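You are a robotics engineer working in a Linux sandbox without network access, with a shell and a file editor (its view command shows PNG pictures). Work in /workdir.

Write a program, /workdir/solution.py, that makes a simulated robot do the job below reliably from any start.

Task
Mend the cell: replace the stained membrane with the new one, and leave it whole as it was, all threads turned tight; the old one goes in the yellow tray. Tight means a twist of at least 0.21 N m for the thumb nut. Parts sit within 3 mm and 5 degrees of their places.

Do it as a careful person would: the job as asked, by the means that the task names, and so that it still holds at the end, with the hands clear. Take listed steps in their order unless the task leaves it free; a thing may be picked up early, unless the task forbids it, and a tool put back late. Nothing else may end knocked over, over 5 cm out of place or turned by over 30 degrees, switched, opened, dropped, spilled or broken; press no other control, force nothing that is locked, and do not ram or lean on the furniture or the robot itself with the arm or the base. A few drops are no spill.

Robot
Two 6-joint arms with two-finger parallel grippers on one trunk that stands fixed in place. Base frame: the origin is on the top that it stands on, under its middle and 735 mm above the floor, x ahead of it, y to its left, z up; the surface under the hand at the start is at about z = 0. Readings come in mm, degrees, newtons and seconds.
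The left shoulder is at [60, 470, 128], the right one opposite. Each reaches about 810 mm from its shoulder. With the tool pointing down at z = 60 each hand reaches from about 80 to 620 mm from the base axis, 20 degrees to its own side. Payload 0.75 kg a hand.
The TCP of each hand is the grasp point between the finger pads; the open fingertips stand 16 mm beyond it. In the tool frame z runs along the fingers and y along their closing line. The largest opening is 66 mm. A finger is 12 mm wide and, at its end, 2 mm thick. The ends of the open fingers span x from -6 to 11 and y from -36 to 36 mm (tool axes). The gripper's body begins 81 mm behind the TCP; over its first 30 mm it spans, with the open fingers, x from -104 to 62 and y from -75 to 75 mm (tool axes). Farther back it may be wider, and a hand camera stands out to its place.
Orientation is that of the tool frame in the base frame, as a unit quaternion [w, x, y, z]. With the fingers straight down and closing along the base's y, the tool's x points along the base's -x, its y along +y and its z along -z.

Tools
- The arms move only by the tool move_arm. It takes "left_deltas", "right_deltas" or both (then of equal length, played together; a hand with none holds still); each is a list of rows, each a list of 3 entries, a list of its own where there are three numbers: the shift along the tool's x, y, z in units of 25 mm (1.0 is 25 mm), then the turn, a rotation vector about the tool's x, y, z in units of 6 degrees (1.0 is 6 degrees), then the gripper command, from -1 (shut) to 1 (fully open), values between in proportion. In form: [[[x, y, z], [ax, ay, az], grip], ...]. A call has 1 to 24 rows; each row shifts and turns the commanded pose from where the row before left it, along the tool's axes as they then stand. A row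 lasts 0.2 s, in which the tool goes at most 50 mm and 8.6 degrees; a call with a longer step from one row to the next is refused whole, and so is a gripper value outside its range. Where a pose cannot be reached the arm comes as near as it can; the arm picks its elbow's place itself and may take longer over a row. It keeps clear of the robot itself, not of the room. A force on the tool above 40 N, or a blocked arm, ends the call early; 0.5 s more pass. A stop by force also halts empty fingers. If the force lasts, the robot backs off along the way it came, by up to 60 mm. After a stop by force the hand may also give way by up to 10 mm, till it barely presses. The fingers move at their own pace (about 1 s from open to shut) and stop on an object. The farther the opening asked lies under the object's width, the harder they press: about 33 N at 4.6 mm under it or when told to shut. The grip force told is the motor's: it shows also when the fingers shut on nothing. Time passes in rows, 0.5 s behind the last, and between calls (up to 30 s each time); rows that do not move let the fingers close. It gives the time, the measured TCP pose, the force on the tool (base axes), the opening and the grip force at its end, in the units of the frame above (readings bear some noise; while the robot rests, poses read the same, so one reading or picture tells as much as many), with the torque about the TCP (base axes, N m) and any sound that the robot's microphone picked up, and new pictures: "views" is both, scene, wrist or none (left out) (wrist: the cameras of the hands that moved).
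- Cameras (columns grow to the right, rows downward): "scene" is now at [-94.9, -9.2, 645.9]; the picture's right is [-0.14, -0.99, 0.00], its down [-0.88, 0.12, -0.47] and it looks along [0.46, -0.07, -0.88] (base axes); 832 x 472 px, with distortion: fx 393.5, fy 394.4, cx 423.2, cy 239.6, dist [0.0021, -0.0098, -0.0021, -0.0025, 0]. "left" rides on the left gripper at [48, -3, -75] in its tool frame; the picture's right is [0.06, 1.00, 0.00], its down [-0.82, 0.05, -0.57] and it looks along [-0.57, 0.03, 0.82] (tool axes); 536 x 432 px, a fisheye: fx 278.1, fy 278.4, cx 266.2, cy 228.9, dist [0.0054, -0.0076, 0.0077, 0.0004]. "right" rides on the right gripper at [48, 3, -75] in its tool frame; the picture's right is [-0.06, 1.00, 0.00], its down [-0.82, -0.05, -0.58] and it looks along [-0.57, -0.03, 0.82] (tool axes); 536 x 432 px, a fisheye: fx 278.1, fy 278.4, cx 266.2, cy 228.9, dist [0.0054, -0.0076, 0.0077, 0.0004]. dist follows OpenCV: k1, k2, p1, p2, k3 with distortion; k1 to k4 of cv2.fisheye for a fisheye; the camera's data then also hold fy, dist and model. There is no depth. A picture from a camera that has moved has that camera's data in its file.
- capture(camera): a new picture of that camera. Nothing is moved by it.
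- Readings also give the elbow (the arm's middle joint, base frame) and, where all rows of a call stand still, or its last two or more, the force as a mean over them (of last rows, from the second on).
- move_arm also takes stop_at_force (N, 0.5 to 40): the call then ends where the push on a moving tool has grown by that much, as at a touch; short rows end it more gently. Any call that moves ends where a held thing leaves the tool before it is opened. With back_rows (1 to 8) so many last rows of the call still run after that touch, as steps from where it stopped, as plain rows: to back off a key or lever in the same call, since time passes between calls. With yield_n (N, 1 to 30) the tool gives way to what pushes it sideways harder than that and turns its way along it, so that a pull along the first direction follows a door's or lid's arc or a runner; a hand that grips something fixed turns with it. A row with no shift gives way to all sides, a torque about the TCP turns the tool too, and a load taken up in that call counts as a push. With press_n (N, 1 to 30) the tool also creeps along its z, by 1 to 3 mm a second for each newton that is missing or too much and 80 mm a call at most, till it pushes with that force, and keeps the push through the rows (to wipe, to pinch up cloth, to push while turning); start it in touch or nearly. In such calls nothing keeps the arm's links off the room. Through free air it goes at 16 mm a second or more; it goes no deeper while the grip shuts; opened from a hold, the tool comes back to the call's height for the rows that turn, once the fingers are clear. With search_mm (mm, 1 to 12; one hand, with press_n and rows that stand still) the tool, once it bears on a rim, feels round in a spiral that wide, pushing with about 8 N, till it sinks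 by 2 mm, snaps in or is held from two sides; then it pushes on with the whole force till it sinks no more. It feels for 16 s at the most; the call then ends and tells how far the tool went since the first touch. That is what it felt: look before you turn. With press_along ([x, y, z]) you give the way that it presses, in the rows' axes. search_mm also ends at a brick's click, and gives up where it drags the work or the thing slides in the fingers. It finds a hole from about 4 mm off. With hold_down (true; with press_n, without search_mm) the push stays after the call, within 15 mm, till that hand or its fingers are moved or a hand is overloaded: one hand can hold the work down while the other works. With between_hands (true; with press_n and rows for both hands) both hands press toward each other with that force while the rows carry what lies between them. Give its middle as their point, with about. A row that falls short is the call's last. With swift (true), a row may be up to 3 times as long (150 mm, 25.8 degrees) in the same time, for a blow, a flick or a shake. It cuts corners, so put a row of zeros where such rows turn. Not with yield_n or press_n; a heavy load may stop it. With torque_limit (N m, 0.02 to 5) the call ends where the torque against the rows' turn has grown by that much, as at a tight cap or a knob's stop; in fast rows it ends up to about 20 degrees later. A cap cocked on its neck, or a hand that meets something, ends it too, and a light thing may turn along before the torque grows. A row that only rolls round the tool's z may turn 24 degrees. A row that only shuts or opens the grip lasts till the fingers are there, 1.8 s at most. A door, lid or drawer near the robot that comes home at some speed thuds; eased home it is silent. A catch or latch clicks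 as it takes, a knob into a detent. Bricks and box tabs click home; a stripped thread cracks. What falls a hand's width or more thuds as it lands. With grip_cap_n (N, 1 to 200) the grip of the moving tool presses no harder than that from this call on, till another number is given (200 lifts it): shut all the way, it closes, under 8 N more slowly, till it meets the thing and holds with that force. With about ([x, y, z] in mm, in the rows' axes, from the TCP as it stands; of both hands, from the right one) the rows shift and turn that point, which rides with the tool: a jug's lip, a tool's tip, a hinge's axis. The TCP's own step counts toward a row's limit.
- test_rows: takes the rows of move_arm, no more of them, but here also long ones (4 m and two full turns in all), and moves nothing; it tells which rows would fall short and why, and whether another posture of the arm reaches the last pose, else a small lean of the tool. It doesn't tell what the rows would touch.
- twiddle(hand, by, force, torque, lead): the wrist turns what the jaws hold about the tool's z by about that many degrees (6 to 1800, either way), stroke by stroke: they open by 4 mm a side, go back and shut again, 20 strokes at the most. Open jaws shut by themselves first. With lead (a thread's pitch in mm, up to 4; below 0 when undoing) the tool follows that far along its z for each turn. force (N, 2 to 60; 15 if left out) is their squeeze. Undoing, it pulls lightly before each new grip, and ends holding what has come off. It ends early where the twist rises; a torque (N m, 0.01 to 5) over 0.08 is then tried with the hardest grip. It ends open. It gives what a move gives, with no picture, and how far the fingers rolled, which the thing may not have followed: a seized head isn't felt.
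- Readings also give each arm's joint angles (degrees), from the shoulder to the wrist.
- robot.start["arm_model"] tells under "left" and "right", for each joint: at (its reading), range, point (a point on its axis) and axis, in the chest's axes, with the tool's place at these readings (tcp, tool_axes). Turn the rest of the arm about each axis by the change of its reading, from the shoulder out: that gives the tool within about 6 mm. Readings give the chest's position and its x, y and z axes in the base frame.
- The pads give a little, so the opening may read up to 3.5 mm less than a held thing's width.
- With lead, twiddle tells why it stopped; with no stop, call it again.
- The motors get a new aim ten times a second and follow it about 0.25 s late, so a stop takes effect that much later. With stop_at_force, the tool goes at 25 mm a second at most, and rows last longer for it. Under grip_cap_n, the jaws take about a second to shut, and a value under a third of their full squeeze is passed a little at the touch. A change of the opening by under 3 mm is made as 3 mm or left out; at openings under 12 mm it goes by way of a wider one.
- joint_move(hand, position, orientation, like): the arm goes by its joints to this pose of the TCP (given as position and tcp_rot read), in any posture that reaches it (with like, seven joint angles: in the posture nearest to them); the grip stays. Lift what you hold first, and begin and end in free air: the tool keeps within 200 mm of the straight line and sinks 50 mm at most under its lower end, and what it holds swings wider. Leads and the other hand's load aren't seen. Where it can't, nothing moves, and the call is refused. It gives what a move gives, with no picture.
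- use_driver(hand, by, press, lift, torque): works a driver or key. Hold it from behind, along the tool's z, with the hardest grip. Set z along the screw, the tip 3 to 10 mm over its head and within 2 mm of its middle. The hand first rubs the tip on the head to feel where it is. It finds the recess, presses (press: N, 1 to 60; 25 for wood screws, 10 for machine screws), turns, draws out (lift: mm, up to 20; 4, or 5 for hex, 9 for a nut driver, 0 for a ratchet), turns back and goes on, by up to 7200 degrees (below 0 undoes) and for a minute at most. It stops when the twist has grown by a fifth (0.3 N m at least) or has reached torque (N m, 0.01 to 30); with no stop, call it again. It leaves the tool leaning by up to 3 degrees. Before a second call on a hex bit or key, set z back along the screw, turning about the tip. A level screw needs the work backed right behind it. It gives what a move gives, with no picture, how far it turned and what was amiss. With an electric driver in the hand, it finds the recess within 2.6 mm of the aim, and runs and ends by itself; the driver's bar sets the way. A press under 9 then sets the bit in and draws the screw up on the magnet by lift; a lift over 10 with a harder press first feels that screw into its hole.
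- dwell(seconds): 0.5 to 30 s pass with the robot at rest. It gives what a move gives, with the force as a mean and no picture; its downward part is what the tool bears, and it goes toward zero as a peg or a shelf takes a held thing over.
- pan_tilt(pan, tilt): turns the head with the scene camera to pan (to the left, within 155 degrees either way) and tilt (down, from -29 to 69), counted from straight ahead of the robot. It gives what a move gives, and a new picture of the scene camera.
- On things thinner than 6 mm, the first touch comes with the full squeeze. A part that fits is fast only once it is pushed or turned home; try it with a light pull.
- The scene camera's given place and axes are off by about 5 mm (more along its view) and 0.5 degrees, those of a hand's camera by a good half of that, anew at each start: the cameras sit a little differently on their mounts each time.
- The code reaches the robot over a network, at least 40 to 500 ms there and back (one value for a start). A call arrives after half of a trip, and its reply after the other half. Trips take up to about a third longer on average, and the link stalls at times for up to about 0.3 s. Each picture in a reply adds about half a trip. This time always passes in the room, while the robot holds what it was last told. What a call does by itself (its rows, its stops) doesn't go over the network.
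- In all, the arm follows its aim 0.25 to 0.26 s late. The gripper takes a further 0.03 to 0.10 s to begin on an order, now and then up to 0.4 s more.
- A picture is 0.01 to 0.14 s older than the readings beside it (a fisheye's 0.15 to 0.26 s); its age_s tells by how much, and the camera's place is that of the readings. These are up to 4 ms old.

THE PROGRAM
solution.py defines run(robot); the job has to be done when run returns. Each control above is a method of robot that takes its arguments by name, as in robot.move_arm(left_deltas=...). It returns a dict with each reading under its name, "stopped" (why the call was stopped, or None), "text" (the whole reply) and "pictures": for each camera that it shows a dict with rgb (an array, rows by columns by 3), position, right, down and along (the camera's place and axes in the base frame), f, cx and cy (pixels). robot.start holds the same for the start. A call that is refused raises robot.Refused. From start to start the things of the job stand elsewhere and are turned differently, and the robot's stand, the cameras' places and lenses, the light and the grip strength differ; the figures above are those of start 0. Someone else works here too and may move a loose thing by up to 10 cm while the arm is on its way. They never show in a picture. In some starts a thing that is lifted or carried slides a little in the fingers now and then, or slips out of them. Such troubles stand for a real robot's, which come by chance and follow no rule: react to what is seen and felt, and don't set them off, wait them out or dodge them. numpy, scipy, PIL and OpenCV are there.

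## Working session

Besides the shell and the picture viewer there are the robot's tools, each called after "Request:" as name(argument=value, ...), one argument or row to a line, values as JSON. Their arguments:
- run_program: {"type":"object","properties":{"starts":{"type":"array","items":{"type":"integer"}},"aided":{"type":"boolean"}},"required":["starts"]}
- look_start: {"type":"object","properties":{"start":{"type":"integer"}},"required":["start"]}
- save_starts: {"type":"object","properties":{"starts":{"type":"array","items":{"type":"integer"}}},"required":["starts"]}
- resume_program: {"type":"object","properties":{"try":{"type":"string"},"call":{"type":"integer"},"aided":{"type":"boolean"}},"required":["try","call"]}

Start 0 reads:
time_s: 0.0
left_position: [280.9, 66.9, 269.4]
left_tcp_rot: [-0.005, 0.003, 1.0, 0.01]
left_ft_force: [0.0, 0.9, 0.3]
left_moment: [-0.02, -0.02, 0.01]
left_opening: 66.0
left_finger_force: 0.2
left_joint angles: [61.3, 24.6, 0.0, 47.3, 0.0, 109.4, 60.9]
left_elbow: [146.0, 313.1, 376.1]
right_position: [350.8, -226.0, 250.8]
right_tcp_rot: [-0.008, -0.003, 1.0, -0.006]
right_ft_force: [0.4, 0.7, -0.1]
right_moment: [0.01, -0.04, 0.01]
right_opening: 66.0
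right_finger_force: 0.0
right_joint angles: [40.0, 4.9, 0.0, 79.6, 0.1, 96.6, 39.7]
right_elbow: [124.8, -415.1, 422.1]
chest position: [0.1, -0.1, 128.0]
chest axes: [[1.0, 0.0, 0.0], [0.0, 1.0, 0.0], [0.0, 0.0, 1.0]]
head pan, tilt: [-8.1, 62.2]
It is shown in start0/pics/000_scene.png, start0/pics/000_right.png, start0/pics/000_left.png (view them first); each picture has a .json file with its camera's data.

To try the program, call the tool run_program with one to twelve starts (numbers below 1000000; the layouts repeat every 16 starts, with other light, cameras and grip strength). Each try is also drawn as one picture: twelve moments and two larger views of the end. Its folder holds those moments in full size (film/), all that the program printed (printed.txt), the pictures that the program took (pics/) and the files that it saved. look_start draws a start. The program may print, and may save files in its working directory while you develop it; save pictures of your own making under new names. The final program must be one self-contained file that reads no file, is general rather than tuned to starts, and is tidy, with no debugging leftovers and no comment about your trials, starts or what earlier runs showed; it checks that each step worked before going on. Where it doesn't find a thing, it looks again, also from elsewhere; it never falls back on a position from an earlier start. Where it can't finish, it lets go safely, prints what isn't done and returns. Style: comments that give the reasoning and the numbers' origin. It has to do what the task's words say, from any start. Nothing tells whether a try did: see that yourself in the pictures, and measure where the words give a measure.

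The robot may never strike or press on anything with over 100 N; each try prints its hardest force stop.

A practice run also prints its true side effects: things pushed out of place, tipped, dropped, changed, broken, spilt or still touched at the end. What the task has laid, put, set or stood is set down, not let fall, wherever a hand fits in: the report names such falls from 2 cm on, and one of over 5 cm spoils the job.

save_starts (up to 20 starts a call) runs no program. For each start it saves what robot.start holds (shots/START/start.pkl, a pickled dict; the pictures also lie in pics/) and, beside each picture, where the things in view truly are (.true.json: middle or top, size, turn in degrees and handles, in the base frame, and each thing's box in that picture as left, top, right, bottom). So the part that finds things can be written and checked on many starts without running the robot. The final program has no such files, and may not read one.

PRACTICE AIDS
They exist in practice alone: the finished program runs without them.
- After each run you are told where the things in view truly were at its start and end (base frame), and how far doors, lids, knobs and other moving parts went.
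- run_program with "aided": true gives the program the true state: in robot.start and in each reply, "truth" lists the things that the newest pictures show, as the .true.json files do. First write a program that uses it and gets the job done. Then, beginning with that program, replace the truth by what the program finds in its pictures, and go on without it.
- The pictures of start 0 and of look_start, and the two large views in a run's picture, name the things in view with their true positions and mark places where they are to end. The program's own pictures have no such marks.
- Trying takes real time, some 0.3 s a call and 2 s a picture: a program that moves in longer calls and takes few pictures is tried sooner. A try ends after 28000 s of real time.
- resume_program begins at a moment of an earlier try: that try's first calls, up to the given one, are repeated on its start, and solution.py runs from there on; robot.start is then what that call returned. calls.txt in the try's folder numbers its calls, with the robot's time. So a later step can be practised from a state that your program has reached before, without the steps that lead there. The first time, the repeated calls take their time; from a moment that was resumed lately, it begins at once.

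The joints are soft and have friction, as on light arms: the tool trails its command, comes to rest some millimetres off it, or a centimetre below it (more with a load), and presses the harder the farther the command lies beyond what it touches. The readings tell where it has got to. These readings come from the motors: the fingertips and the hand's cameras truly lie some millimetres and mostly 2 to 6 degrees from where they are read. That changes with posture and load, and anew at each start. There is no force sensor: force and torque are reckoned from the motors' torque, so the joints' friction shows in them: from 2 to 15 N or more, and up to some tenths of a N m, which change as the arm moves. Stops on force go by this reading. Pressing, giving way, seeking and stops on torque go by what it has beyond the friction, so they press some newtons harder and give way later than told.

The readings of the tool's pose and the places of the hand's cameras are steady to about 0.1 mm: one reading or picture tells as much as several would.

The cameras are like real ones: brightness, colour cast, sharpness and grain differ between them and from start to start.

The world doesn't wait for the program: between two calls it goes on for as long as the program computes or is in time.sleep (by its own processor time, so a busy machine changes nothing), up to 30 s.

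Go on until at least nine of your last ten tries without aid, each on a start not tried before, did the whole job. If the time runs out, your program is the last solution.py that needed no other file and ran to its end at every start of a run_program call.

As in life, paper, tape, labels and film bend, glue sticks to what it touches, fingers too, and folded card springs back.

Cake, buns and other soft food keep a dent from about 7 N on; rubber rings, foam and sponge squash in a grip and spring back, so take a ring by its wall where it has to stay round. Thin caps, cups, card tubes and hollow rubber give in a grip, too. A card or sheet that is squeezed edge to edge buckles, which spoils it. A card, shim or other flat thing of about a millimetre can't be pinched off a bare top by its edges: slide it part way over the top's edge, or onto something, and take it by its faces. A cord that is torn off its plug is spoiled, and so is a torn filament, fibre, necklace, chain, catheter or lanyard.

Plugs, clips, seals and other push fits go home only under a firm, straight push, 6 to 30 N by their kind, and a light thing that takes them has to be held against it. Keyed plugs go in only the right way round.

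```bash
cd /workdir; ls -laR . | head -50; cat start0/pics/*.json; nproc; free -g; python3 -c "import cv2, scipy, numpy; print(cv2.__version__, scipy.__version__, numpy.__version__)"
```

```text
.:
total 16
drwxr-xr-x  4 agent agent 4096 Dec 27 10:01 .
drwxr-xr-x 22 root  root  4096 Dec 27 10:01 ..
drwxr-xr-x  2 agent agent 4096 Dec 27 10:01 pics
drwxr-xr-x  3 agent agent 4096 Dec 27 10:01 start0

./pics:
total 8
drwxr-xr-x 2 agent agent 4096 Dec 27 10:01 .
drwxr-xr-x 4 agent agent 4096 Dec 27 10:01 ..

./start0:
total 12
drwxr-xr-x 3 agent agent 4096 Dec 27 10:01 .
drwxr-xr-x 4 agent agent 4096 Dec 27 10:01 ..
drwxr-xr-x 2 agent agent 4096 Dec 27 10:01 pics

./start0/pics:
total 1256
drwxr-xr-x 2 agent agent   4096 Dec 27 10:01 .
drwxr-xr-x 3 agent agent   4096 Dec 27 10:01 ..
-rw-r--r-- 1 agent agent    269 Jan  1  1970 000_left.json
-rw-r--r-- 1 agent agent 298353 Jan  1  1970 000_left.png
-rw-r--r-- 1 agent agent    270 Jan  1  1970 000_right.json
-rw-r--r-- 1 agent agent 328403 Jan  1  1970 000_right.png
-rw-r--r-- 1 agent agent    275 Jan  1  1970 000_scene.json
-rw-r--r-- 1 agent agent 634712 Jan  1  1970 000_scene.png
{"position": [233.3, 62.8, 345.5], "right": [-0.0521, 0.9985, 0.0213], "down": [0.8235, 0.0309, 0.5665], "along": [0.5649, 0.047, -0.8238], "f": 278.1, "cx": 266.2, "cy": 228.9, "fy": 278.4, "dist": [0.0054, -0.0076, 0.0077, 0.0004], "model": "fisheye", "age_s": 0.179}{"position": [304.0, -223.0, 326.2], "right": [0.0567, 0.9983, -0.0123], "down": [0.8259, -0.04, 0.5624], "along": [0.561, -0.042, -0.8268], "f": 278.1, "cx": 266.2, "cy": 228.9, "fy": 278.4, "dist": [0.0054, -0.0076, 0.0077, 0.0004], "model": "fisheye", "age_s": 0.166}{"position": [-94.9, -9.2, 645.9], "right": [-0.1403, -0.9901, 0.0], "down": [-0.8759, 0.1241, -0.4663], "along": [0.4617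, -0.0654, -0.8846], "f": 393.5, "cx": 423.2, "cy": 239.6, "fy": 394.4, "dist": [0.0021, -0.0098, -0.0021, -0.0025, 0], "model": "radial", "age_s": 0.111}2
               total        used        free      shared  buff/cache   available
Mem:               3           0           3           0           0           3
Swap:              0           0           0
4.12.0 1.16.1 2.3.5
```

View /workdir/start0/pics/000_scene.png

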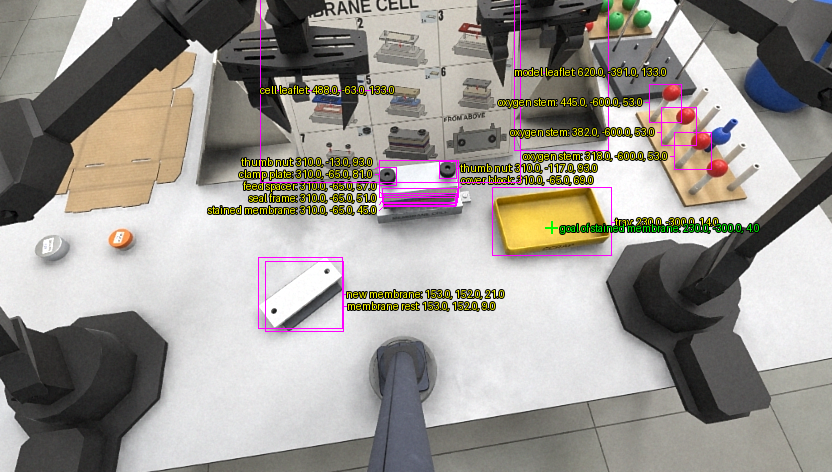

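View /workdir/start0/pics/000_right.png

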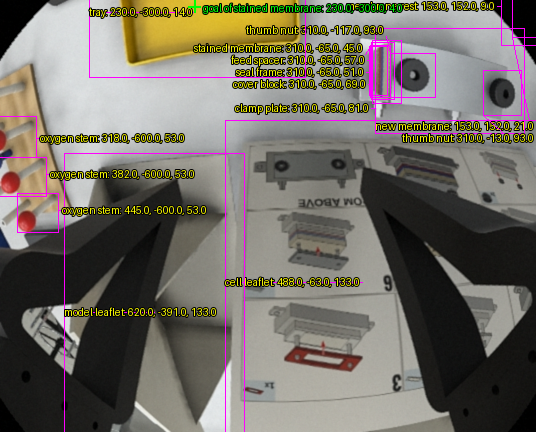

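View /workdir/start0/pics/000_left.png

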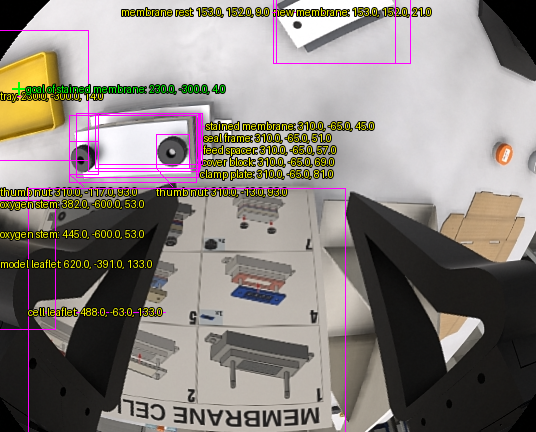

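Request:
save_starts(
  starts=[0,1,2,3,4,5,6,7,8,9,10,11,12,13,14,15],
)

```text
shots/0: start.pkl, pics/000_scene.true.json, pics/000_right.true.json, pics/000_left.true.json
shots/1: start.pkl, pics/000_scene.true.json, pics/000_right.true.json, pics/000_left.true.json
shots/2: start.pkl, pics/000_scene.true.json, pics/000_right.true.json, pics/000_left.true.json
shots/3: start.pkl, pics/000_scene.true.json, pics/000_right.true.json, pics/000_left.true.json
shots/4: start.pkl, pics/000_scene.true.json, pics/000_right.true.json, pics/000_left.true.json
shots/5: start.pkl, pics/000_scene.true.json, pics/000_right.true.json, pics/000_left.true.json
shots/6: start.pkl, pics/000_scene.true.json, pics/000_right.true.json, pics/000_left.true.json
shots/7: start.pkl, pics/000_scene.true.json, pics/000_right.true.json, pics/000_left.true.json
shots/8: start.pkl, pics/000_scene.true.json, pics/000_right.true.json, pics/000_left.true.json
shots/9: start.pkl, pics/000_scene.true.json, pics/000_right.true.json, pics/000_left.true.json
shots/10: start.pkl, pics/000_scene.true.json, pics/000_right.true.json, pics/000_left.true.json
shots/11: start.pkl, pics/000_scene.true.json, pics/000_right.true.json, pics/000_left.true.json
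shots/12: start.pkl, pics/000_scene.true.json, pics/000_right.true.json, pics/000_left.true.json
shots/13: start.pkl, pics/000_scene.true.json, pics/000_right.true.json, pics/000_left.true.json
shots/14: start.pkl, pics/000_scene.true.json, pics/000_right.true.json, pics/000_left.true.json
shots/15: start.pkl, pics/000_scene.true.json, pics/000_right.true.json, pics/000_left.true.json
```

```bash
cd /workdir; ls -R shots/0; cat shots/0/pics/000_scene.true.json; echo; python3 -c "
import pickle
d=pickle.load(open('shots/0/start.pkl','rb'))
for k,v in d.items():
    if k=='pictures':
        for c,p in v.items(): print(c,{a:(b if a!='rgb' else b.shape) for a,b in p.items()})
    else: print(k,repr(v))
"
```

```text
shots/0:
pics
start.pkl

shots/0/pics:
000_left.json
000_left.png
000_left.true.json
000_right.json
000_right.png
000_right.true.json
000_scene.json
000_scene.png
000_scene.true.json
{"time_s": 0.0, "things": [{"name": "new membrane", "centre": [153.0, 152.0, 21.0], "size": [132.0, 48.0, 6.0], "yaw": -56.0, "tilt": 0, "foot_top_z": [18.0, 24.0], "box": [258, 257, 342, 328]}, {"name": "seal frame", "centre": [310.0, -65.0, 51.0], "size": [132.0, 50.0, 6.0], "yaw": -90.0, "tilt": 0, "foot_top_z": [48.0, 54.0], "box": [383, 195, 456, 205]}, {"name": "feed spacer", "centre": [310.0, -65.0, 57.0], "size": [132.0, 52.0, 7.0], "yaw": -90.0, "tilt": 0, "foot_top_z": [54.0, 61.0], "box": [383, 193, 456, 203]}, {"name": "cover block", "centre": [310.0, -65.0, 69.0], "size": [132.0, 54.0, 16.0], "yaw": -90.0, "tilt": 0, "foot_top_z": [61.0, 77.0], "box": [382, 188, 457, 202]}, {"name": "clamp plate", "centre": [310.0, -65.0, 81.0], "size": [132.0, 56.0, 8.0], "yaw": -90.0, "tilt": 0, "foot_top_z": [77.0, 85.0], "box": [379, 160, 458, 197]}, {"name": "thumb nut", "centre":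 [310.0, -13.0, 93.0], "size": [28.0, 28.0, 17.0], "yaw": -90.0, "tilt": 0, "foot_top_z": [85.0, 102.0], "box": [379, 167, 396, 185]}, {"name": "thumb nut", "centre": [310.0, -117.0, 93.0], "size": [28.0, 28.0, 17.0], "yaw": -90.0, "tilt": 0, "foot_top_z": [85.0, 102.0], "box": [439, 161, 456, 178]}, {"name": "stained membrane", "centre": [310.0, -65.0, 45.0], "size": [132.0, 48.0, 6.0], "yaw": -90.0, "tilt": 0, "foot_top_z": [42.0, 48.0], "box": [383, 197, 455, 206]}, {"name": "yellow tray inside", "top": [230.0, -300.0, 4.0], "size": [176.0, 96.0], "yaw": -90.0}, {"name": "cell leaflet", "centre": [488.0, -63.0, 133.0], "size": [420.0, 193.0, 265.0], "yaw": -89.0, "tilt": 0, "foot_top_z": [0.0, 265.0], "box": [260, -6, 520, 182]}, {"name": "tray", "centre": [230.0, -300.0, 14.0], "size": [190.0, 110.0, 28.0], "yaw": -90.0, "tilt": 0, "foot_top_z": [0.0, 28.0], "box": [492, 187, 611, 255]}, {"name": "membrane rest", "centre": [153.0, 152.0, 9.0], "size": [110.0, 70.0, 18.0], "yaw": -56.0, "tilt": 0, "foot_top_z": [0.0, 18.0], "box": [265, 261, 343, 331]}, {"name": "model leaflet", "centre": [620.0, -391.0, 133.0], "size": [420.0, 193.0, 265.0], "yaw": 0.0, "tilt": 0, "foot_top_z": [0.0, 265.0], "box": [514, -2, 608, 150]}, {"name": "oxygen stem", "centre": [382.0, -600.0, 53.0], "size": [32.0, 30.0, 90.0], "yaw": 90.0, "tilt": 0, "foot_top_z": [8.0, 98.0], "box": [661, 107, 696, 145]}, {"name": "oxygen stem", "centre": [318.0, -600.0, 53.0], "size": [32.0, 30.0, 90.0], "yaw": 90.0, "tilt": 0, "foot_top_z": [8.0, 98.0], "box": [674, 132, 711, 169]}, {"name": "oxygen stem", "centre": [445.0, -600.0, 53.0], "size": [32.0, 30.0, 90.0], "yaw": 90.0, "tilt": 0, "foot_top_z": [8.0, 98.0], "box": [649, 84, 681, 122]}]}
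stopped None
text 'time_s: 0.0\nleft_position: [280.9, 66.9, 269.4]\nleft_tcp_rot: [-0.005, 0.003, 1.0, 0.01]\nleft_ft_force: [0.0, 0.9, 0.3]\nleft_moment: [-0.02, -0.02, 0.01]\nleft_opening: 66.0\nleft_finger_force: 0.2\nleft_joint angles: [61.3, 24.6, 0.0, 47.3, 0.0, 109.4, 60.9]\nleft_elbow: [146.0, 313.1, 376.1]\nright_position: [350.8, -226.0, 250.8]\nright_tcp_rot: [-0.008, -0.003, 1.0, -0.006]\nright_ft_force: [0.4, 0.7, -0.1]\nright_moment: [0.01, -0.04, 0.01]\nright_opening: 66.0\nright_finger_force: 0.0\nright_joint angles: [40.0, 4.9, 0.0, 79.6, 0.1, 96.6, 39.7]\nright_elbow: [124.8, -415.1, 422.1]\nchest position: [0.1, -0.1, 128.0]\nchest axes: [[1.0, 0.0, 0.0], [0.0, 1.0, 0.0], [0.0, 0.0, 1.0]]\nhead pan, tilt: [-8.1, 62.2]'
time_s 0.0
left_position [280.9, 66.9, 269.4]
left_tcp_rot [-0.005, 0.003, 1.0, 0.01]
left_ft_force [0.0, 0.9, 0.3]
left_moment [-0.02, -0.02, 0.01]
left_opening 66.0
left_finger_force 0.2
left_joint angles [61.3, 24.6, 0.0, 47.3, 0.0, 109.4, 60.9]
left_elbow [146.0, 313.1, 376.1]
right_position [350.8, -226.0, 250.8]
right_tcp_rot [-0.008, -0.003, 1.0, -0.006]
right_ft_force [0.4, 0.7, -0.1]
right_moment [0.01, -0.04, 0.01]
right_opening 66.0
right_finger_force 0.0
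right_joint angles [40.0, 4.9, 0.0, 79.6, 0.1, 96.6, 39.7]
right_elbow [124.8, -415.1, 422.1]
chest position [0.1, -0.1, 128.0]
chest axes [[1.0, 0.0, 0.0], [0.0, 1.0, 0.0], [0.0, 0.0, 1.0]]
head pan, tilt [-8.1, 62.2]
scene {'position': array([-94.9,  -9.2, 645.9]), 'right': array([-0.1403, -0.9901,  0.    ]), 'down': array([-0.8759,  0.1241, -0.4663]), 'along': array([ 0.4617, -0.0654, -0.8846]), 'f': 393.5, 'cx': 423.2, 'cy': 239.6, 'fy': 394.4, 'dist': array([ 0.0021, -0.0098, -0.0021, -0.0025,  0.    ]), 'model': 'radial', 'age_s': 0.111, 'rgb': (472, 832, 3)}
right {'position': array([ 304. , -223. ,  326.2]), 'right': array([ 0.0567,  0.9983, -0.0123]), 'down': array([ 0.8259, -0.04  ,  0.5624]), 'along': array([ 0.561 , -0.042 , -0.8268]), 'f': 278.1, 'cx': 266.2, 'cy': 228.9, 'fy': 278.4, 'dist': array([ 0.0054, -0.0076,  0.0077,  0.0004]), 'model': 'fisheye', 'age_s': 0.166, 'rgb': (432, 536, 3)}
left {'position': array([233.3,  62.8, 345.5]), 'right': array([-0.0521,  0.9985,  0.0213]), 'down': array([0.8235, 0.0309, 0.5665]), 'along': array([ 0.5649,  0.047 , -0.8238]), 'f': 278.1, 'cx': 266.2, 'cy': 228.9, 'fy': 278.4, 'dist': array([ 0.0054, -0.0076,  0.0077,  0.0004]), 'model': 'fisheye', 'age_s': 0.179, 'rgb': (432, 536, 3)}
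arm_model {'left': {'at': [61.28, 24.61, 0.0, 47.26, 0.04, 109.43, 60.89], 'range': [[-175.0, 175.0], [-104.0, 70.0], [0.0, 0.0], [2.0, 178.0], [-175.0, 175.0], [-105.0, 126.0], [-175.0, 175.0]], 'point': [[60.0, 470.0, -48.0], [60.0, 470.0, 0.0], [60.0, 470.0, 0.0], [146.1, 313.0, 248.0], [237.4, 146.3, 310.2], [283.1, 62.9, 341.3], [281.9, 65.0, 236.6]], 'axis': [[0.0, 0.0, -1.0], [0.8769, 0.4806, 0.0], [0.0, 0.0, 0.0], [0.8769, 0.4806, 0.0], [-0.4568, 0.8334, -0.3111], [0.877, 0.4804, -0.0007], [0.0116, -0.0197, 0.9997]], 'slides': [False, False, False, False, False, False, False], 'tcp': [280.9, 66.9, 141.6], 'tool_axes': [[-0.9999, 0.006, 0.0109], [0.0063, 0.9998, 0.0196], [-0.0108, 0.0197, -0.9997]]}, 'right': {'at': [39.96, 4.88, 0.0, 79.64, 0.06, 96.64, 39.65], 'range': [[-175.0, 175.0], [-104.0, 70.0], [0.0, 0.0], [2.0, 178.0], [-175.0, 175.0], [-105.0, 126.0], [-175.0, 175.0]], 'point': [[60.0, -470.0, -48.0], [60.0, -470.0, 0.0], [60.0, -470.0, 0.0], [125.0, -415.5, 293.9], [277.6, -287.6, 313.0], [353.9, -223.7, 322.5], [352.2, -225.0, 217.8]], 'axis': [[0.0, 0.0, 1.0], [-0.6423, 0.7665, 0.0], [0.0, 0.0, 0.0], [-0.6423, 0.7665, 0.0], [0.763, 0.6394, 0.0955], [-0.6424, 0.7664, 0.001], [-0.0162, -0.0123, -0.9998]], 'slides': [False, False, False, False, False, False, False], 'tcp': [350.8, -226.1, 122.8], 'tool_axes': [[-0.9999, -0.0046, 0.0155], [-0.0048, 0.9999, -0.0122], [-0.0154, -0.0123, -0.9998]]}}
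```

View /workdir/shots/0/pics/000_scene.png

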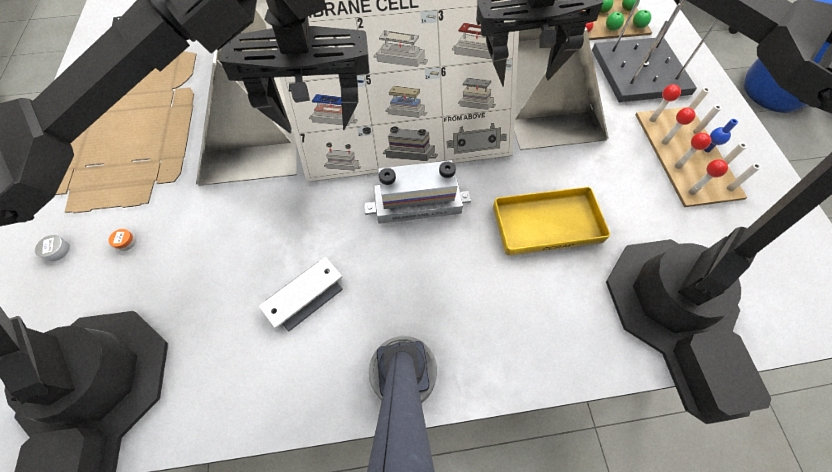

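```bash
cd /workdir; python3 -c "
import json,pickle
for s in range(16):
    print('---',s)
    d=pickle.load(open(f'shots/{s}/start.pkl','rb'))
    print(d['left_position'],d['right_position'],d['head pan, tilt'],d['scene']['position'],d['chest position'], d['arm_model']['left']['point'][1], d['scene']['rgb'].shape,d['left']['rgb'].shape)
    seen=set()
    for c in ['scene','left','right']:
      for t in json.load(open(f'shots/{s}/pics/000_{c}.true.json'))['things']:
        k=(t['name'],tuple(t.get('centre',t.get('top'))))
        if k in seen: continue
        seen.add(k)
        print('  ',t['name'],t.get('centre',t.get('top')),t['size'],t['yaw'])
"
python3 -c "
from PIL import Image
for k in range(4):
    W=Image.new('RGB',(832*2,472*2))
    for i in range(4):
        W.paste(Image.open(f'shots/{k*4+i}/pics/000_scene.png'),(832*(i%2),472*(i//2)))
    W.save(f'pics/ov{k}.png')
"
```

```text
--- 0Traceback (most recent call last):
  File "<string>", line 6, in <module>
    print(d['left_position'],d['right_position'],d['head pan, tilt'],d['scene']['position'],d['chest position'], d['arm_model']['left']['point'][1], d['scene']['rgb'].shape,d['left']['rgb'].shape)
                                                                     ~^^^^^^^^^
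KeyError: 'scene'
```

```bash
cd /workdir; python3 -c "
import json,pickle
for s in range(16):
    print('---',s)
    d=pickle.load(open(f'shots/{s}/start.pkl','rb'))
    P=d['pictures']
    print(d['left_position'],d['right_position'],d['head pan, tilt'],P['scene']['position'],d['chest position'], d['arm_model']['left']['point'][1], P['scene']['f'],P['left']['f'])
    seen=set()
    for c in ['scene','left','right']:
      for t in json.load(open(f'shots/{s}/pics/000_{c}.true.json'))['things']:
        k=(t['name'],tuple(t.get('centre',t.get('top'))))
        if k in seen: continue
        seen.add(k)
        print('  ',t['name'],t.get('centre',t.get('top')),t['size'],t['yaw'])
"
```

```text
--- 0
[280.9, 66.9, 269.4] [350.8, -226.0, 250.8] [-8.1, 62.2] [-94.9  -9.2 645.9] [0.1, -0.1, 128.0] [60.0, 470.0, 0.0] 393.5 278.1
   new membrane [153.0, 152.0, 21.0] [132.0, 48.0, 6.0] -56.0
   seal frame [310.0, -65.0, 51.0] [132.0, 50.0, 6.0] -90.0
   feed spacer [310.0, -65.0, 57.0] [132.0, 52.0, 7.0] -90.0
   cover block [310.0, -65.0, 69.0] [132.0, 54.0, 16.0] -90.0
   clamp plate [310.0, -65.0, 81.0] [132.0, 56.0, 8.0] -90.0
   thumb nut [310.0, -13.0, 93.0] [28.0, 28.0, 17.0] -90.0
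   thumb nut [310.0, -117.0, 93.0] [28.0, 28.0, 17.0] -90.0
   stained membrane [310.0, -65.0, 45.0] [132.0, 48.0, 6.0] -90.0
   yellow tray inside [230.0, -300.0, 4.0] [176.0, 96.0] -90.0
   cell leaflet [488.0, -63.0, 133.0] [420.0, 193.0, 265.0] -89.0
   tray [230.0, -300.0, 14.0] [190.0, 110.0, 28.0] -90.0
   membrane rest [153.0, 152.0, 9.0] [110.0, 70.0, 18.0] -56.0
   model leaflet [620.0, -391.0, 133.0] [420.0, 193.0, 265.0] 0.0
   oxygen stem [382.0, -600.0, 53.0] [32.0, 30.0, 90.0] 90.0
   oxygen stem [318.0, -600.0, 53.0] [32.0, 30.0, 90.0] 90.0
   oxygen stem [445.0, -600.0, 53.0] [32.0, 30.0, 90.0] 90.0
--- 1
[310.8, 169.1, 249.9] [333.2, -114.5, 249.2] [-7.7, 66.6] [-100.5   -8.1  641.1] [-0.0, -0.1, 127.8] [60.0, 470.0, 0.0] 310.1 278.1
   new membrane [93.0, 150.0, 21.0] [132.0, 48.0, 6.0] -86.0
   seal frame [260.0, 35.0, 51.0] [132.0, 50.0, 6.0] -90.0
   feed spacer [260.0, 35.0, 57.0] [132.0, 52.0, 7.0] -90.0
   cover block [260.0, 35.0, 69.0] [132.0, 54.0, 16.0] -90.0
   clamp plate [260.0, 35.0, 81.0] [132.0, 56.0, 8.0] -90.0
   thumb nut [260.0, 87.0, 93.0] [28.0, 28.0, 17.0] -90.0
   thumb nut [260.0, -17.0, 93.0] [28.0, 28.0, 17.0] -90.0
   stained membrane [260.0, 35.0, 45.0] [132.0, 48.0, 6.0] -90.0
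   yellow tray inside [180.0, -200.0, 4.0] [176.0, 96.0] -90.0
   cell leaflet [454.0, 35.0, 133.0] [420.0, 193.0, 265.0] -90.0
   tray [180.0, -200.0, 14.0] [190.0, 110.0, 28.0] -90.0
   membrane rest [93.0, 150.0, 9.0] [110.0, 70.0, 18.0] -86.0
   model leaflet [570.0, -291.0, 133.0] [420.0, 193.0, 265.0] 0.0
   box leaflet [570.0, 361.0, 133.0] [420.0, 193.0, 265.0] -180.0
   oxygen stem [332.0, -500.0, 53.0] [32.0, 30.0, 90.0] 90.0
   oxygen stem [395.0, -500.0, 53.0] [32.0, 30.0, 90.0] 90.0
--- 2
[286.9, 30.9, 248.7] [346.0, -345.8, 252.0] [-15.6, 63.5] [-98.3 -17.3 644.4] [0.1, -0.2, 128.0] [60.0, 470.0, 0.0] 404.3 278.1
   new membrane [132.0, 50.0, 21.0] [132.0, 48.0, 6.0] -59.0
   seal frame [310.0, -65.0, 51.0] [132.0, 50.0, 6.0] -90.0
   feed spacer [310.0, -65.0, 57.0] [132.0, 52.0, 7.0] -90.0
   cover block [310.0, -65.0, 69.0] [132.0, 54.0, 16.0] -90.0
   clamp plate [310.0, -65.0, 81.0] [132.0, 56.0, 8.0] -90.0
   thumb nut [310.0, -13.0, 93.0] [28.0, 28.0, 17.0] -90.0
   thumb nut [310.0, -117.0, 93.0] [28.0, 28.0, 17.0] -90.0
   stained membrane [310.0, -65.0, 45.0] [132.0, 48.0, 6.0] -90.0
   yellow tray inside [230.0, -300.0, 4.0] [176.0, 96.0] -90.0
   tray [230.0, -300.0, 14.0] [190.0, 110.0, 28.0] -90.0
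   cell leaflet [506.0, -63.0, 133.0] [420.0, 193.0, 265.0] -91.0
   membrane rest [132.0, 50.0, 9.0] [110.0, 70.0, 18.0] -59.0
   oxygen stem [318.0, -600.0, 53.0] [32.0, 30.0, 90.0] 90.0
   oxygen stem [382.0, -600.0, 53.0] [32.0, 30.0, 90.0] 90.0
   oxygen stem [255.0, -600.0, 53.0] [32.0, 30.0, 90.0] 90.0
   model leaflet [620.0, -391.0, 133.0] [420.0, 193.0, 265.0] 0.0
--- 3
[323.8, 314.0, 334.9] [300.0, -470.5, 324.2] [2.7, 59.1] [-90.5   3.3 649.6] [-0.1, -0.0, 128.0] [60.0, 470.0, 0.0] 400.5 278.1
   new membrane [215.0, 335.0, 21.0] [132.0, 48.0, 6.0] -109.0
   seal frame [260.0, 85.0, 51.0] [132.0, 50.0, 6.0] -90.0
   feed spacer [260.0, 85.0, 57.0] [132.0, 52.0, 7.0] -90.0
   cover block [260.0, 85.0, 69.0] [132.0, 54.0, 16.0] -90.0
   clamp plate [260.0, 85.0, 81.0] [132.0, 56.0, 8.0] -90.0
   thumb nut [260.0, 137.0, 93.0] [28.0, 28.0, 17.0] -90.0
   thumb nut [260.0, 33.0, 93.0] [28.0, 28.0, 17.0] -90.0
   stained membrane [260.0, 85.0, 45.0] [132.0, 48.0, 6.0] -90.0
   yellow tray inside [180.0, -150.0, 4.0] [176.0, 96.0] -90.0
   oxygen stem [332.0, -450.0, 53.0] [32.0, 30.0, 90.0] 90.0
   oxygen stem [268.0, -450.0, 53.0] [32.0, 30.0, 90.0] 90.0
   oxygen stem [395.0, -450.0, 53.0] [32.0, 30.0, 90.0] 90.0
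   oxygen stem [205.0, -450.0, 53.0] [32.0, 30.0, 90.0] 90.0
   titanium ball [300.0, -530.0, 49.0] [34.0, 34.0, 83.0] 0.0
   spacer tube [349.0, -530.0, 44.0] [14.0, 14.0, 72.0] 0.0
   spacer tube [251.0, -530.0, 44.0] [14.0, 14.0, 72.0] 0.0
--- 4
[341.2, 242.2, 250.6] [330.5, -119.6, 249.5] [-1.9, 68.8] [-102.8   -1.9  638.8] [-0.1, -0.0, 127.9] [60.0, 470.0, 0.0] 332.6 278.1
   new membrane [223.0, 315.0, 21.0] [132.0, 48.0, 6.0] -102.0
   seal frame [310.0, 35.0, 51.0] [132.0, 50.0, 6.0] -90.0
   feed spacer [310.0, 35.0, 57.0] [132.0, 52.0, 7.0] -90.0
   cover block [310.0, 35.0, 69.0] [132.0, 54.0, 16.0] -90.0
   clamp plate [310.0, 35.0, 81.0] [132.0, 56.0, 8.0] -90.0
   thumb nut [310.0, 87.0, 93.0] [28.0, 28.0, 17.0] -90.0
   thumb nut [310.0, -17.0, 93.0] [28.0, 28.0, 17.0] -90.0
   stained membrane [310.0, 35.0, 45.0] [132.0, 48.0, 6.0] -90.0
   yellow tray inside [230.0, -200.0, 4.0] [176.0, 96.0] -90.0
   tray [230.0, -200.0, 14.0] [190.0, 110.0, 28.0] -90.0
   cell leaflet [504.0, 35.0, 133.0] [420.0, 193.0, 265.0] -90.0
   membrane rest [223.0, 315.0, 9.0] [110.0, 70.0, 18.0] -102.0
   box leaflet [620.0, 362.0, 133.0] [420.0, 193.0, 265.0] -180.0
   model leaflet [620.0, -291.0, 133.0] [420.0, 193.0, 265.0] 0.0Traceback (most recent call last):
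  File "<string>", line 14, in <module>
    print('  ',t['name'],t.get('centre',t.get('top')),t['size'],t['yaw'])
                                                      ~^^^^^^^^
KeyError: 'size'
```

View /workdir/pics/ov0.png

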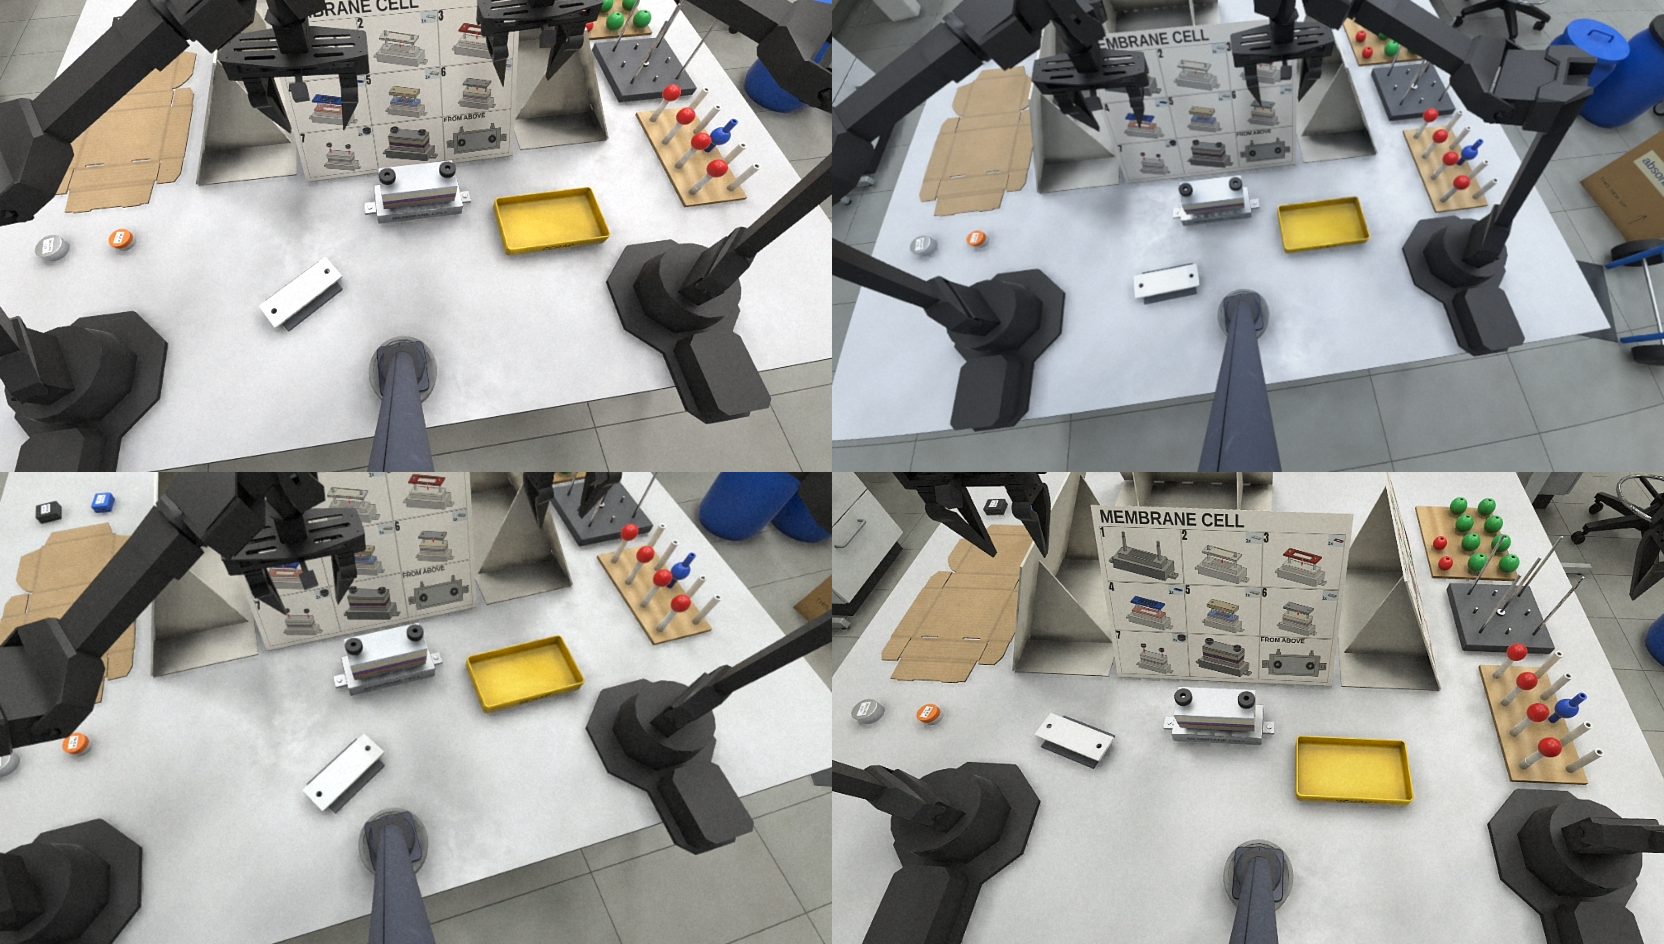

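```bash
cd /workdir; python3 -c "
import json,pickle
for s in range(16):
    d=pickle.load(open(f'shots/{s}/start.pkl','rb'))
    P=d['pictures']
    print('---',s,d['left_position'],d['right_position'],d['head pan, tilt'],P['scene']['f'],P['left']['f'],P['right']['f'])
    seen=set();o=''
    for c in ['scene','left','right']:
      for t in json.load(open(f'shots/{s}/pics/000_{c}.true.json'))['things']:
        k=(t['name'],tuple(t.get('centre',t.get('top',[]))))
        if k in seen: continue
        seen.add(k)
        if t['name'] in('new membrane','clamp plate','tray','cell leaflet') : o+=f\"{t['name']} {t['centre']} {t['yaw']}; \"
        elif 'size' not in t: print(t)
    print(o)
"
```

```text
--- 0 [280.9, 66.9, 269.4] [350.8, -226.0, 250.8] [-8.1, 62.2] 393.5 278.1 278.1
new membrane [153.0, 152.0, 21.0] -56.0; clamp plate [310.0, -65.0, 81.0] -90.0; cell leaflet [488.0, -63.0, 133.0] -89.0; tray [230.0, -300.0, 14.0] -90.0; 
--- 1 [310.8, 169.1, 249.9] [333.2, -114.5, 249.2] [-7.7, 66.6] 310.1 278.1 278.1
new membrane [93.0, 150.0, 21.0] -86.0; clamp plate [260.0, 35.0, 81.0] -90.0; cell leaflet [454.0, 35.0, 133.0] -90.0; tray [180.0, -200.0, 14.0] -90.0; 
--- 2 [286.9, 30.9, 248.7] [346.0, -345.8, 252.0] [-15.6, 63.5] 404.3 278.1 278.1
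new membrane [132.0, 50.0, 21.0] -59.0; clamp plate [310.0, -65.0, 81.0] -90.0; tray [230.0, -300.0, 14.0] -90.0; cell leaflet [506.0, -63.0, 133.0] -91.0; 
--- 3 [323.8, 314.0, 334.9] [300.0, -470.5, 324.2] [2.7, 59.1] 400.5 278.1 278.1
new membrane [215.0, 335.0, 21.0] -109.0; clamp plate [260.0, 85.0, 81.0] -90.0; 
--- 4 [341.2, 242.2, 250.6] [330.5, -119.6, 249.5] [-1.9, 68.8] 332.6 278.1 278.1
{'name': 'brown sample box right front ear', 'centre': [456.0, 515.0, 2.0], 'handles': [[433.0, 519.0, 2.0]], 'moves': 'turns', 'axis': [0.0, 1.0, 0.0], 'pivot': [485.0, 514.0, 2.0], 'now': -0.0, 'shut_open': [90.0, 0.0], 'box': [187, 113, 210, 134]}
new membrane [223.0, 315.0, 21.0] -102.0; clamp plate [310.0, 35.0, 81.0] -90.0; tray [230.0, -200.0, 14.0] -90.0; cell leaflet [504.0, 35.0, 133.0] -90.0; 
--- 5 [269.8, 104.8, 280.4] [350.5, -227.9, 251.0] [-4.0, 66.2] 317.1 278.1 278.1
new membrane [84.0, 194.0, 21.0] -127.0; clamp plate [260.0, -15.0, 81.0] -90.0; cell leaflet [424.0, -14.0, 133.0] -92.0; tray [180.0, -250.0, 14.0] -90.0; 
--- 6 [324.5, 139.6, 249.4] [332.3, -114.9, 249.2] [6.9, 68.8] 318.2 278.1 278.1
new membrane [246.0, 262.0, 21.0] -94.0; clamp plate [310.0, 35.0, 81.0] -90.0; cell leaflet [481.0, 36.0, 133.0] -92.0; tray [230.0, -200.0, 14.0] -90.0; 
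--- 7 [261.7, 123.8, 290.3] [268.7, -104.0, 295.9] [-15.0, 68.8] 371.4 278.1 278.1
new membrane [162.0, 220.0, 21.0] -77.0; clamp plate [260.0, 35.0, 81.0] -90.0; cell leaflet [454.0, 35.0, 133.0] -90.0; tray [180.0, -200.0, 14.0] -90.0; 
--- 8 [305.8, 178.3, 250.6] [342.3, -81.3, 248.6] [20.4, 52.8] 344.5 278.1 278.1
new membrane [185.0, 268.0, 21.0] -68.0; clamp plate [310.0, 35.0, 81.0] -90.0; cell leaflet [504.0, 35.0, 133.0] -90.0; tray [230.0, -200.0, 14.0] -90.0; 
--- 9 [275.0, 224.1, 319.5] [343.4, -76.9, 248.7] [27.1, 61.2] 354.7 278.1 278.1
new membrane [306.0, 328.0, 21.0] -112.0; clamp plate [310.0, 35.0, 81.0] -90.0; cell leaflet [504.0, 35.0, 133.0] -90.0; tray [197.0, 75.0, 14.0] -94.0; 
--- 10 [287.7, 20.0, 248.7] [299.5, -292.4, 312.8] [-3.6, 53.7] 323.8 278.1 278.1
new membrane [117.0, 100.0, 21.0] -81.0; clamp plate [310.0, -65.0, 81.0] -90.0; cell leaflet [504.0, -65.0, 133.0] -90.0; tray [230.0, -300.0, 14.0] -90.0; 
--- 11 [321.4, 147.8, 276.2] [326.8, -132.2, 250.6] [-4.7, 64.7] 396.7 278.1 278.1
new membrane [136.0, 170.0, 21.0] -124.0; clamp plate [260.0, 35.0, 81.0] -90.0; cell leaflet [465.0, 37.0, 133.0] -89.0; tray [180.0, -200.0, 14.0] -90.0; 
--- 12 [380.9, 341.6, 281.7] [285.9, -27.6, 248.6] [0.1, 57.0] 308.6 278.1 278.1
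{'name': 'brown sample box right front ear', 'centre': [456.0, 564.0, 2.0], 'handles': [[433.0, 569.0, 2.0]], 'moves': 'turns', 'axis': [0.0, 1.0, 0.0], 'pivot': [485.0, 564.0, 2.0], 'now': -0.0, 'shut_open': [90.0, 0.0], 'box': [206, 193, 230, 211]}
{'name': 'brown sample box right side', 'centre': [558.0, 564.0, 2.0], 'moves': 'turns', 'axis': [-1.0, 0.0, 0.0], 'pivot': [558.0, 589.0, 2.0], 'now': -0.0, 'shut_open': [90.0, 0.0], 'box': [213, 156, 238, 194]}
new membrane [113.0, 222.0, 21.0] -122.0; clamp plate [310.0, 85.0, 81.0] -90.0; tray [230.0, -150.0, 14.0] -90.0; cell leaflet [529.0, 86.0, 133.0] -90.0; 
--- 13 [321.0, 148.0, 249.8] [308.8, -171.0, 250.8] [-3.4, 58.4] 329.4 278.1 278.1
new membrane [295.0, 264.0, 21.0] -80.0; clamp plate [310.0, -15.0, 81.0] -90.0; tray [230.0, -250.0, 14.0] -90.0; cell leaflet [504.0, -15.0, 133.0] -90.0; 
--- 14 [317.3, 155.0, 250.3] [331.2, -120.4, 249.6] [7.3, 60.9] 402.8 278.1 278.1
new membrane [237.0, 323.0, 21.0] -117.0; clamp plate [310.0, 35.0, 81.0] -90.0; cell leaflet [491.0, 37.0, 133.0] -91.0; tray [230.0, -200.0, 14.0] -90.0; 
--- 15 [284.4, 211.1, 307.1] [347.7, -54.7, 248.2] [18.0, 60.9] 327.0 278.1 278.1
new membrane [109.0, 206.0, 21.0] -75.0; clamp plate [310.0, 85.0, 81.0] -90.0; cell leaflet [490.0, 88.0, 133.0] -91.0; tray [230.0, -150.0, 14.0] -90.0; 
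```

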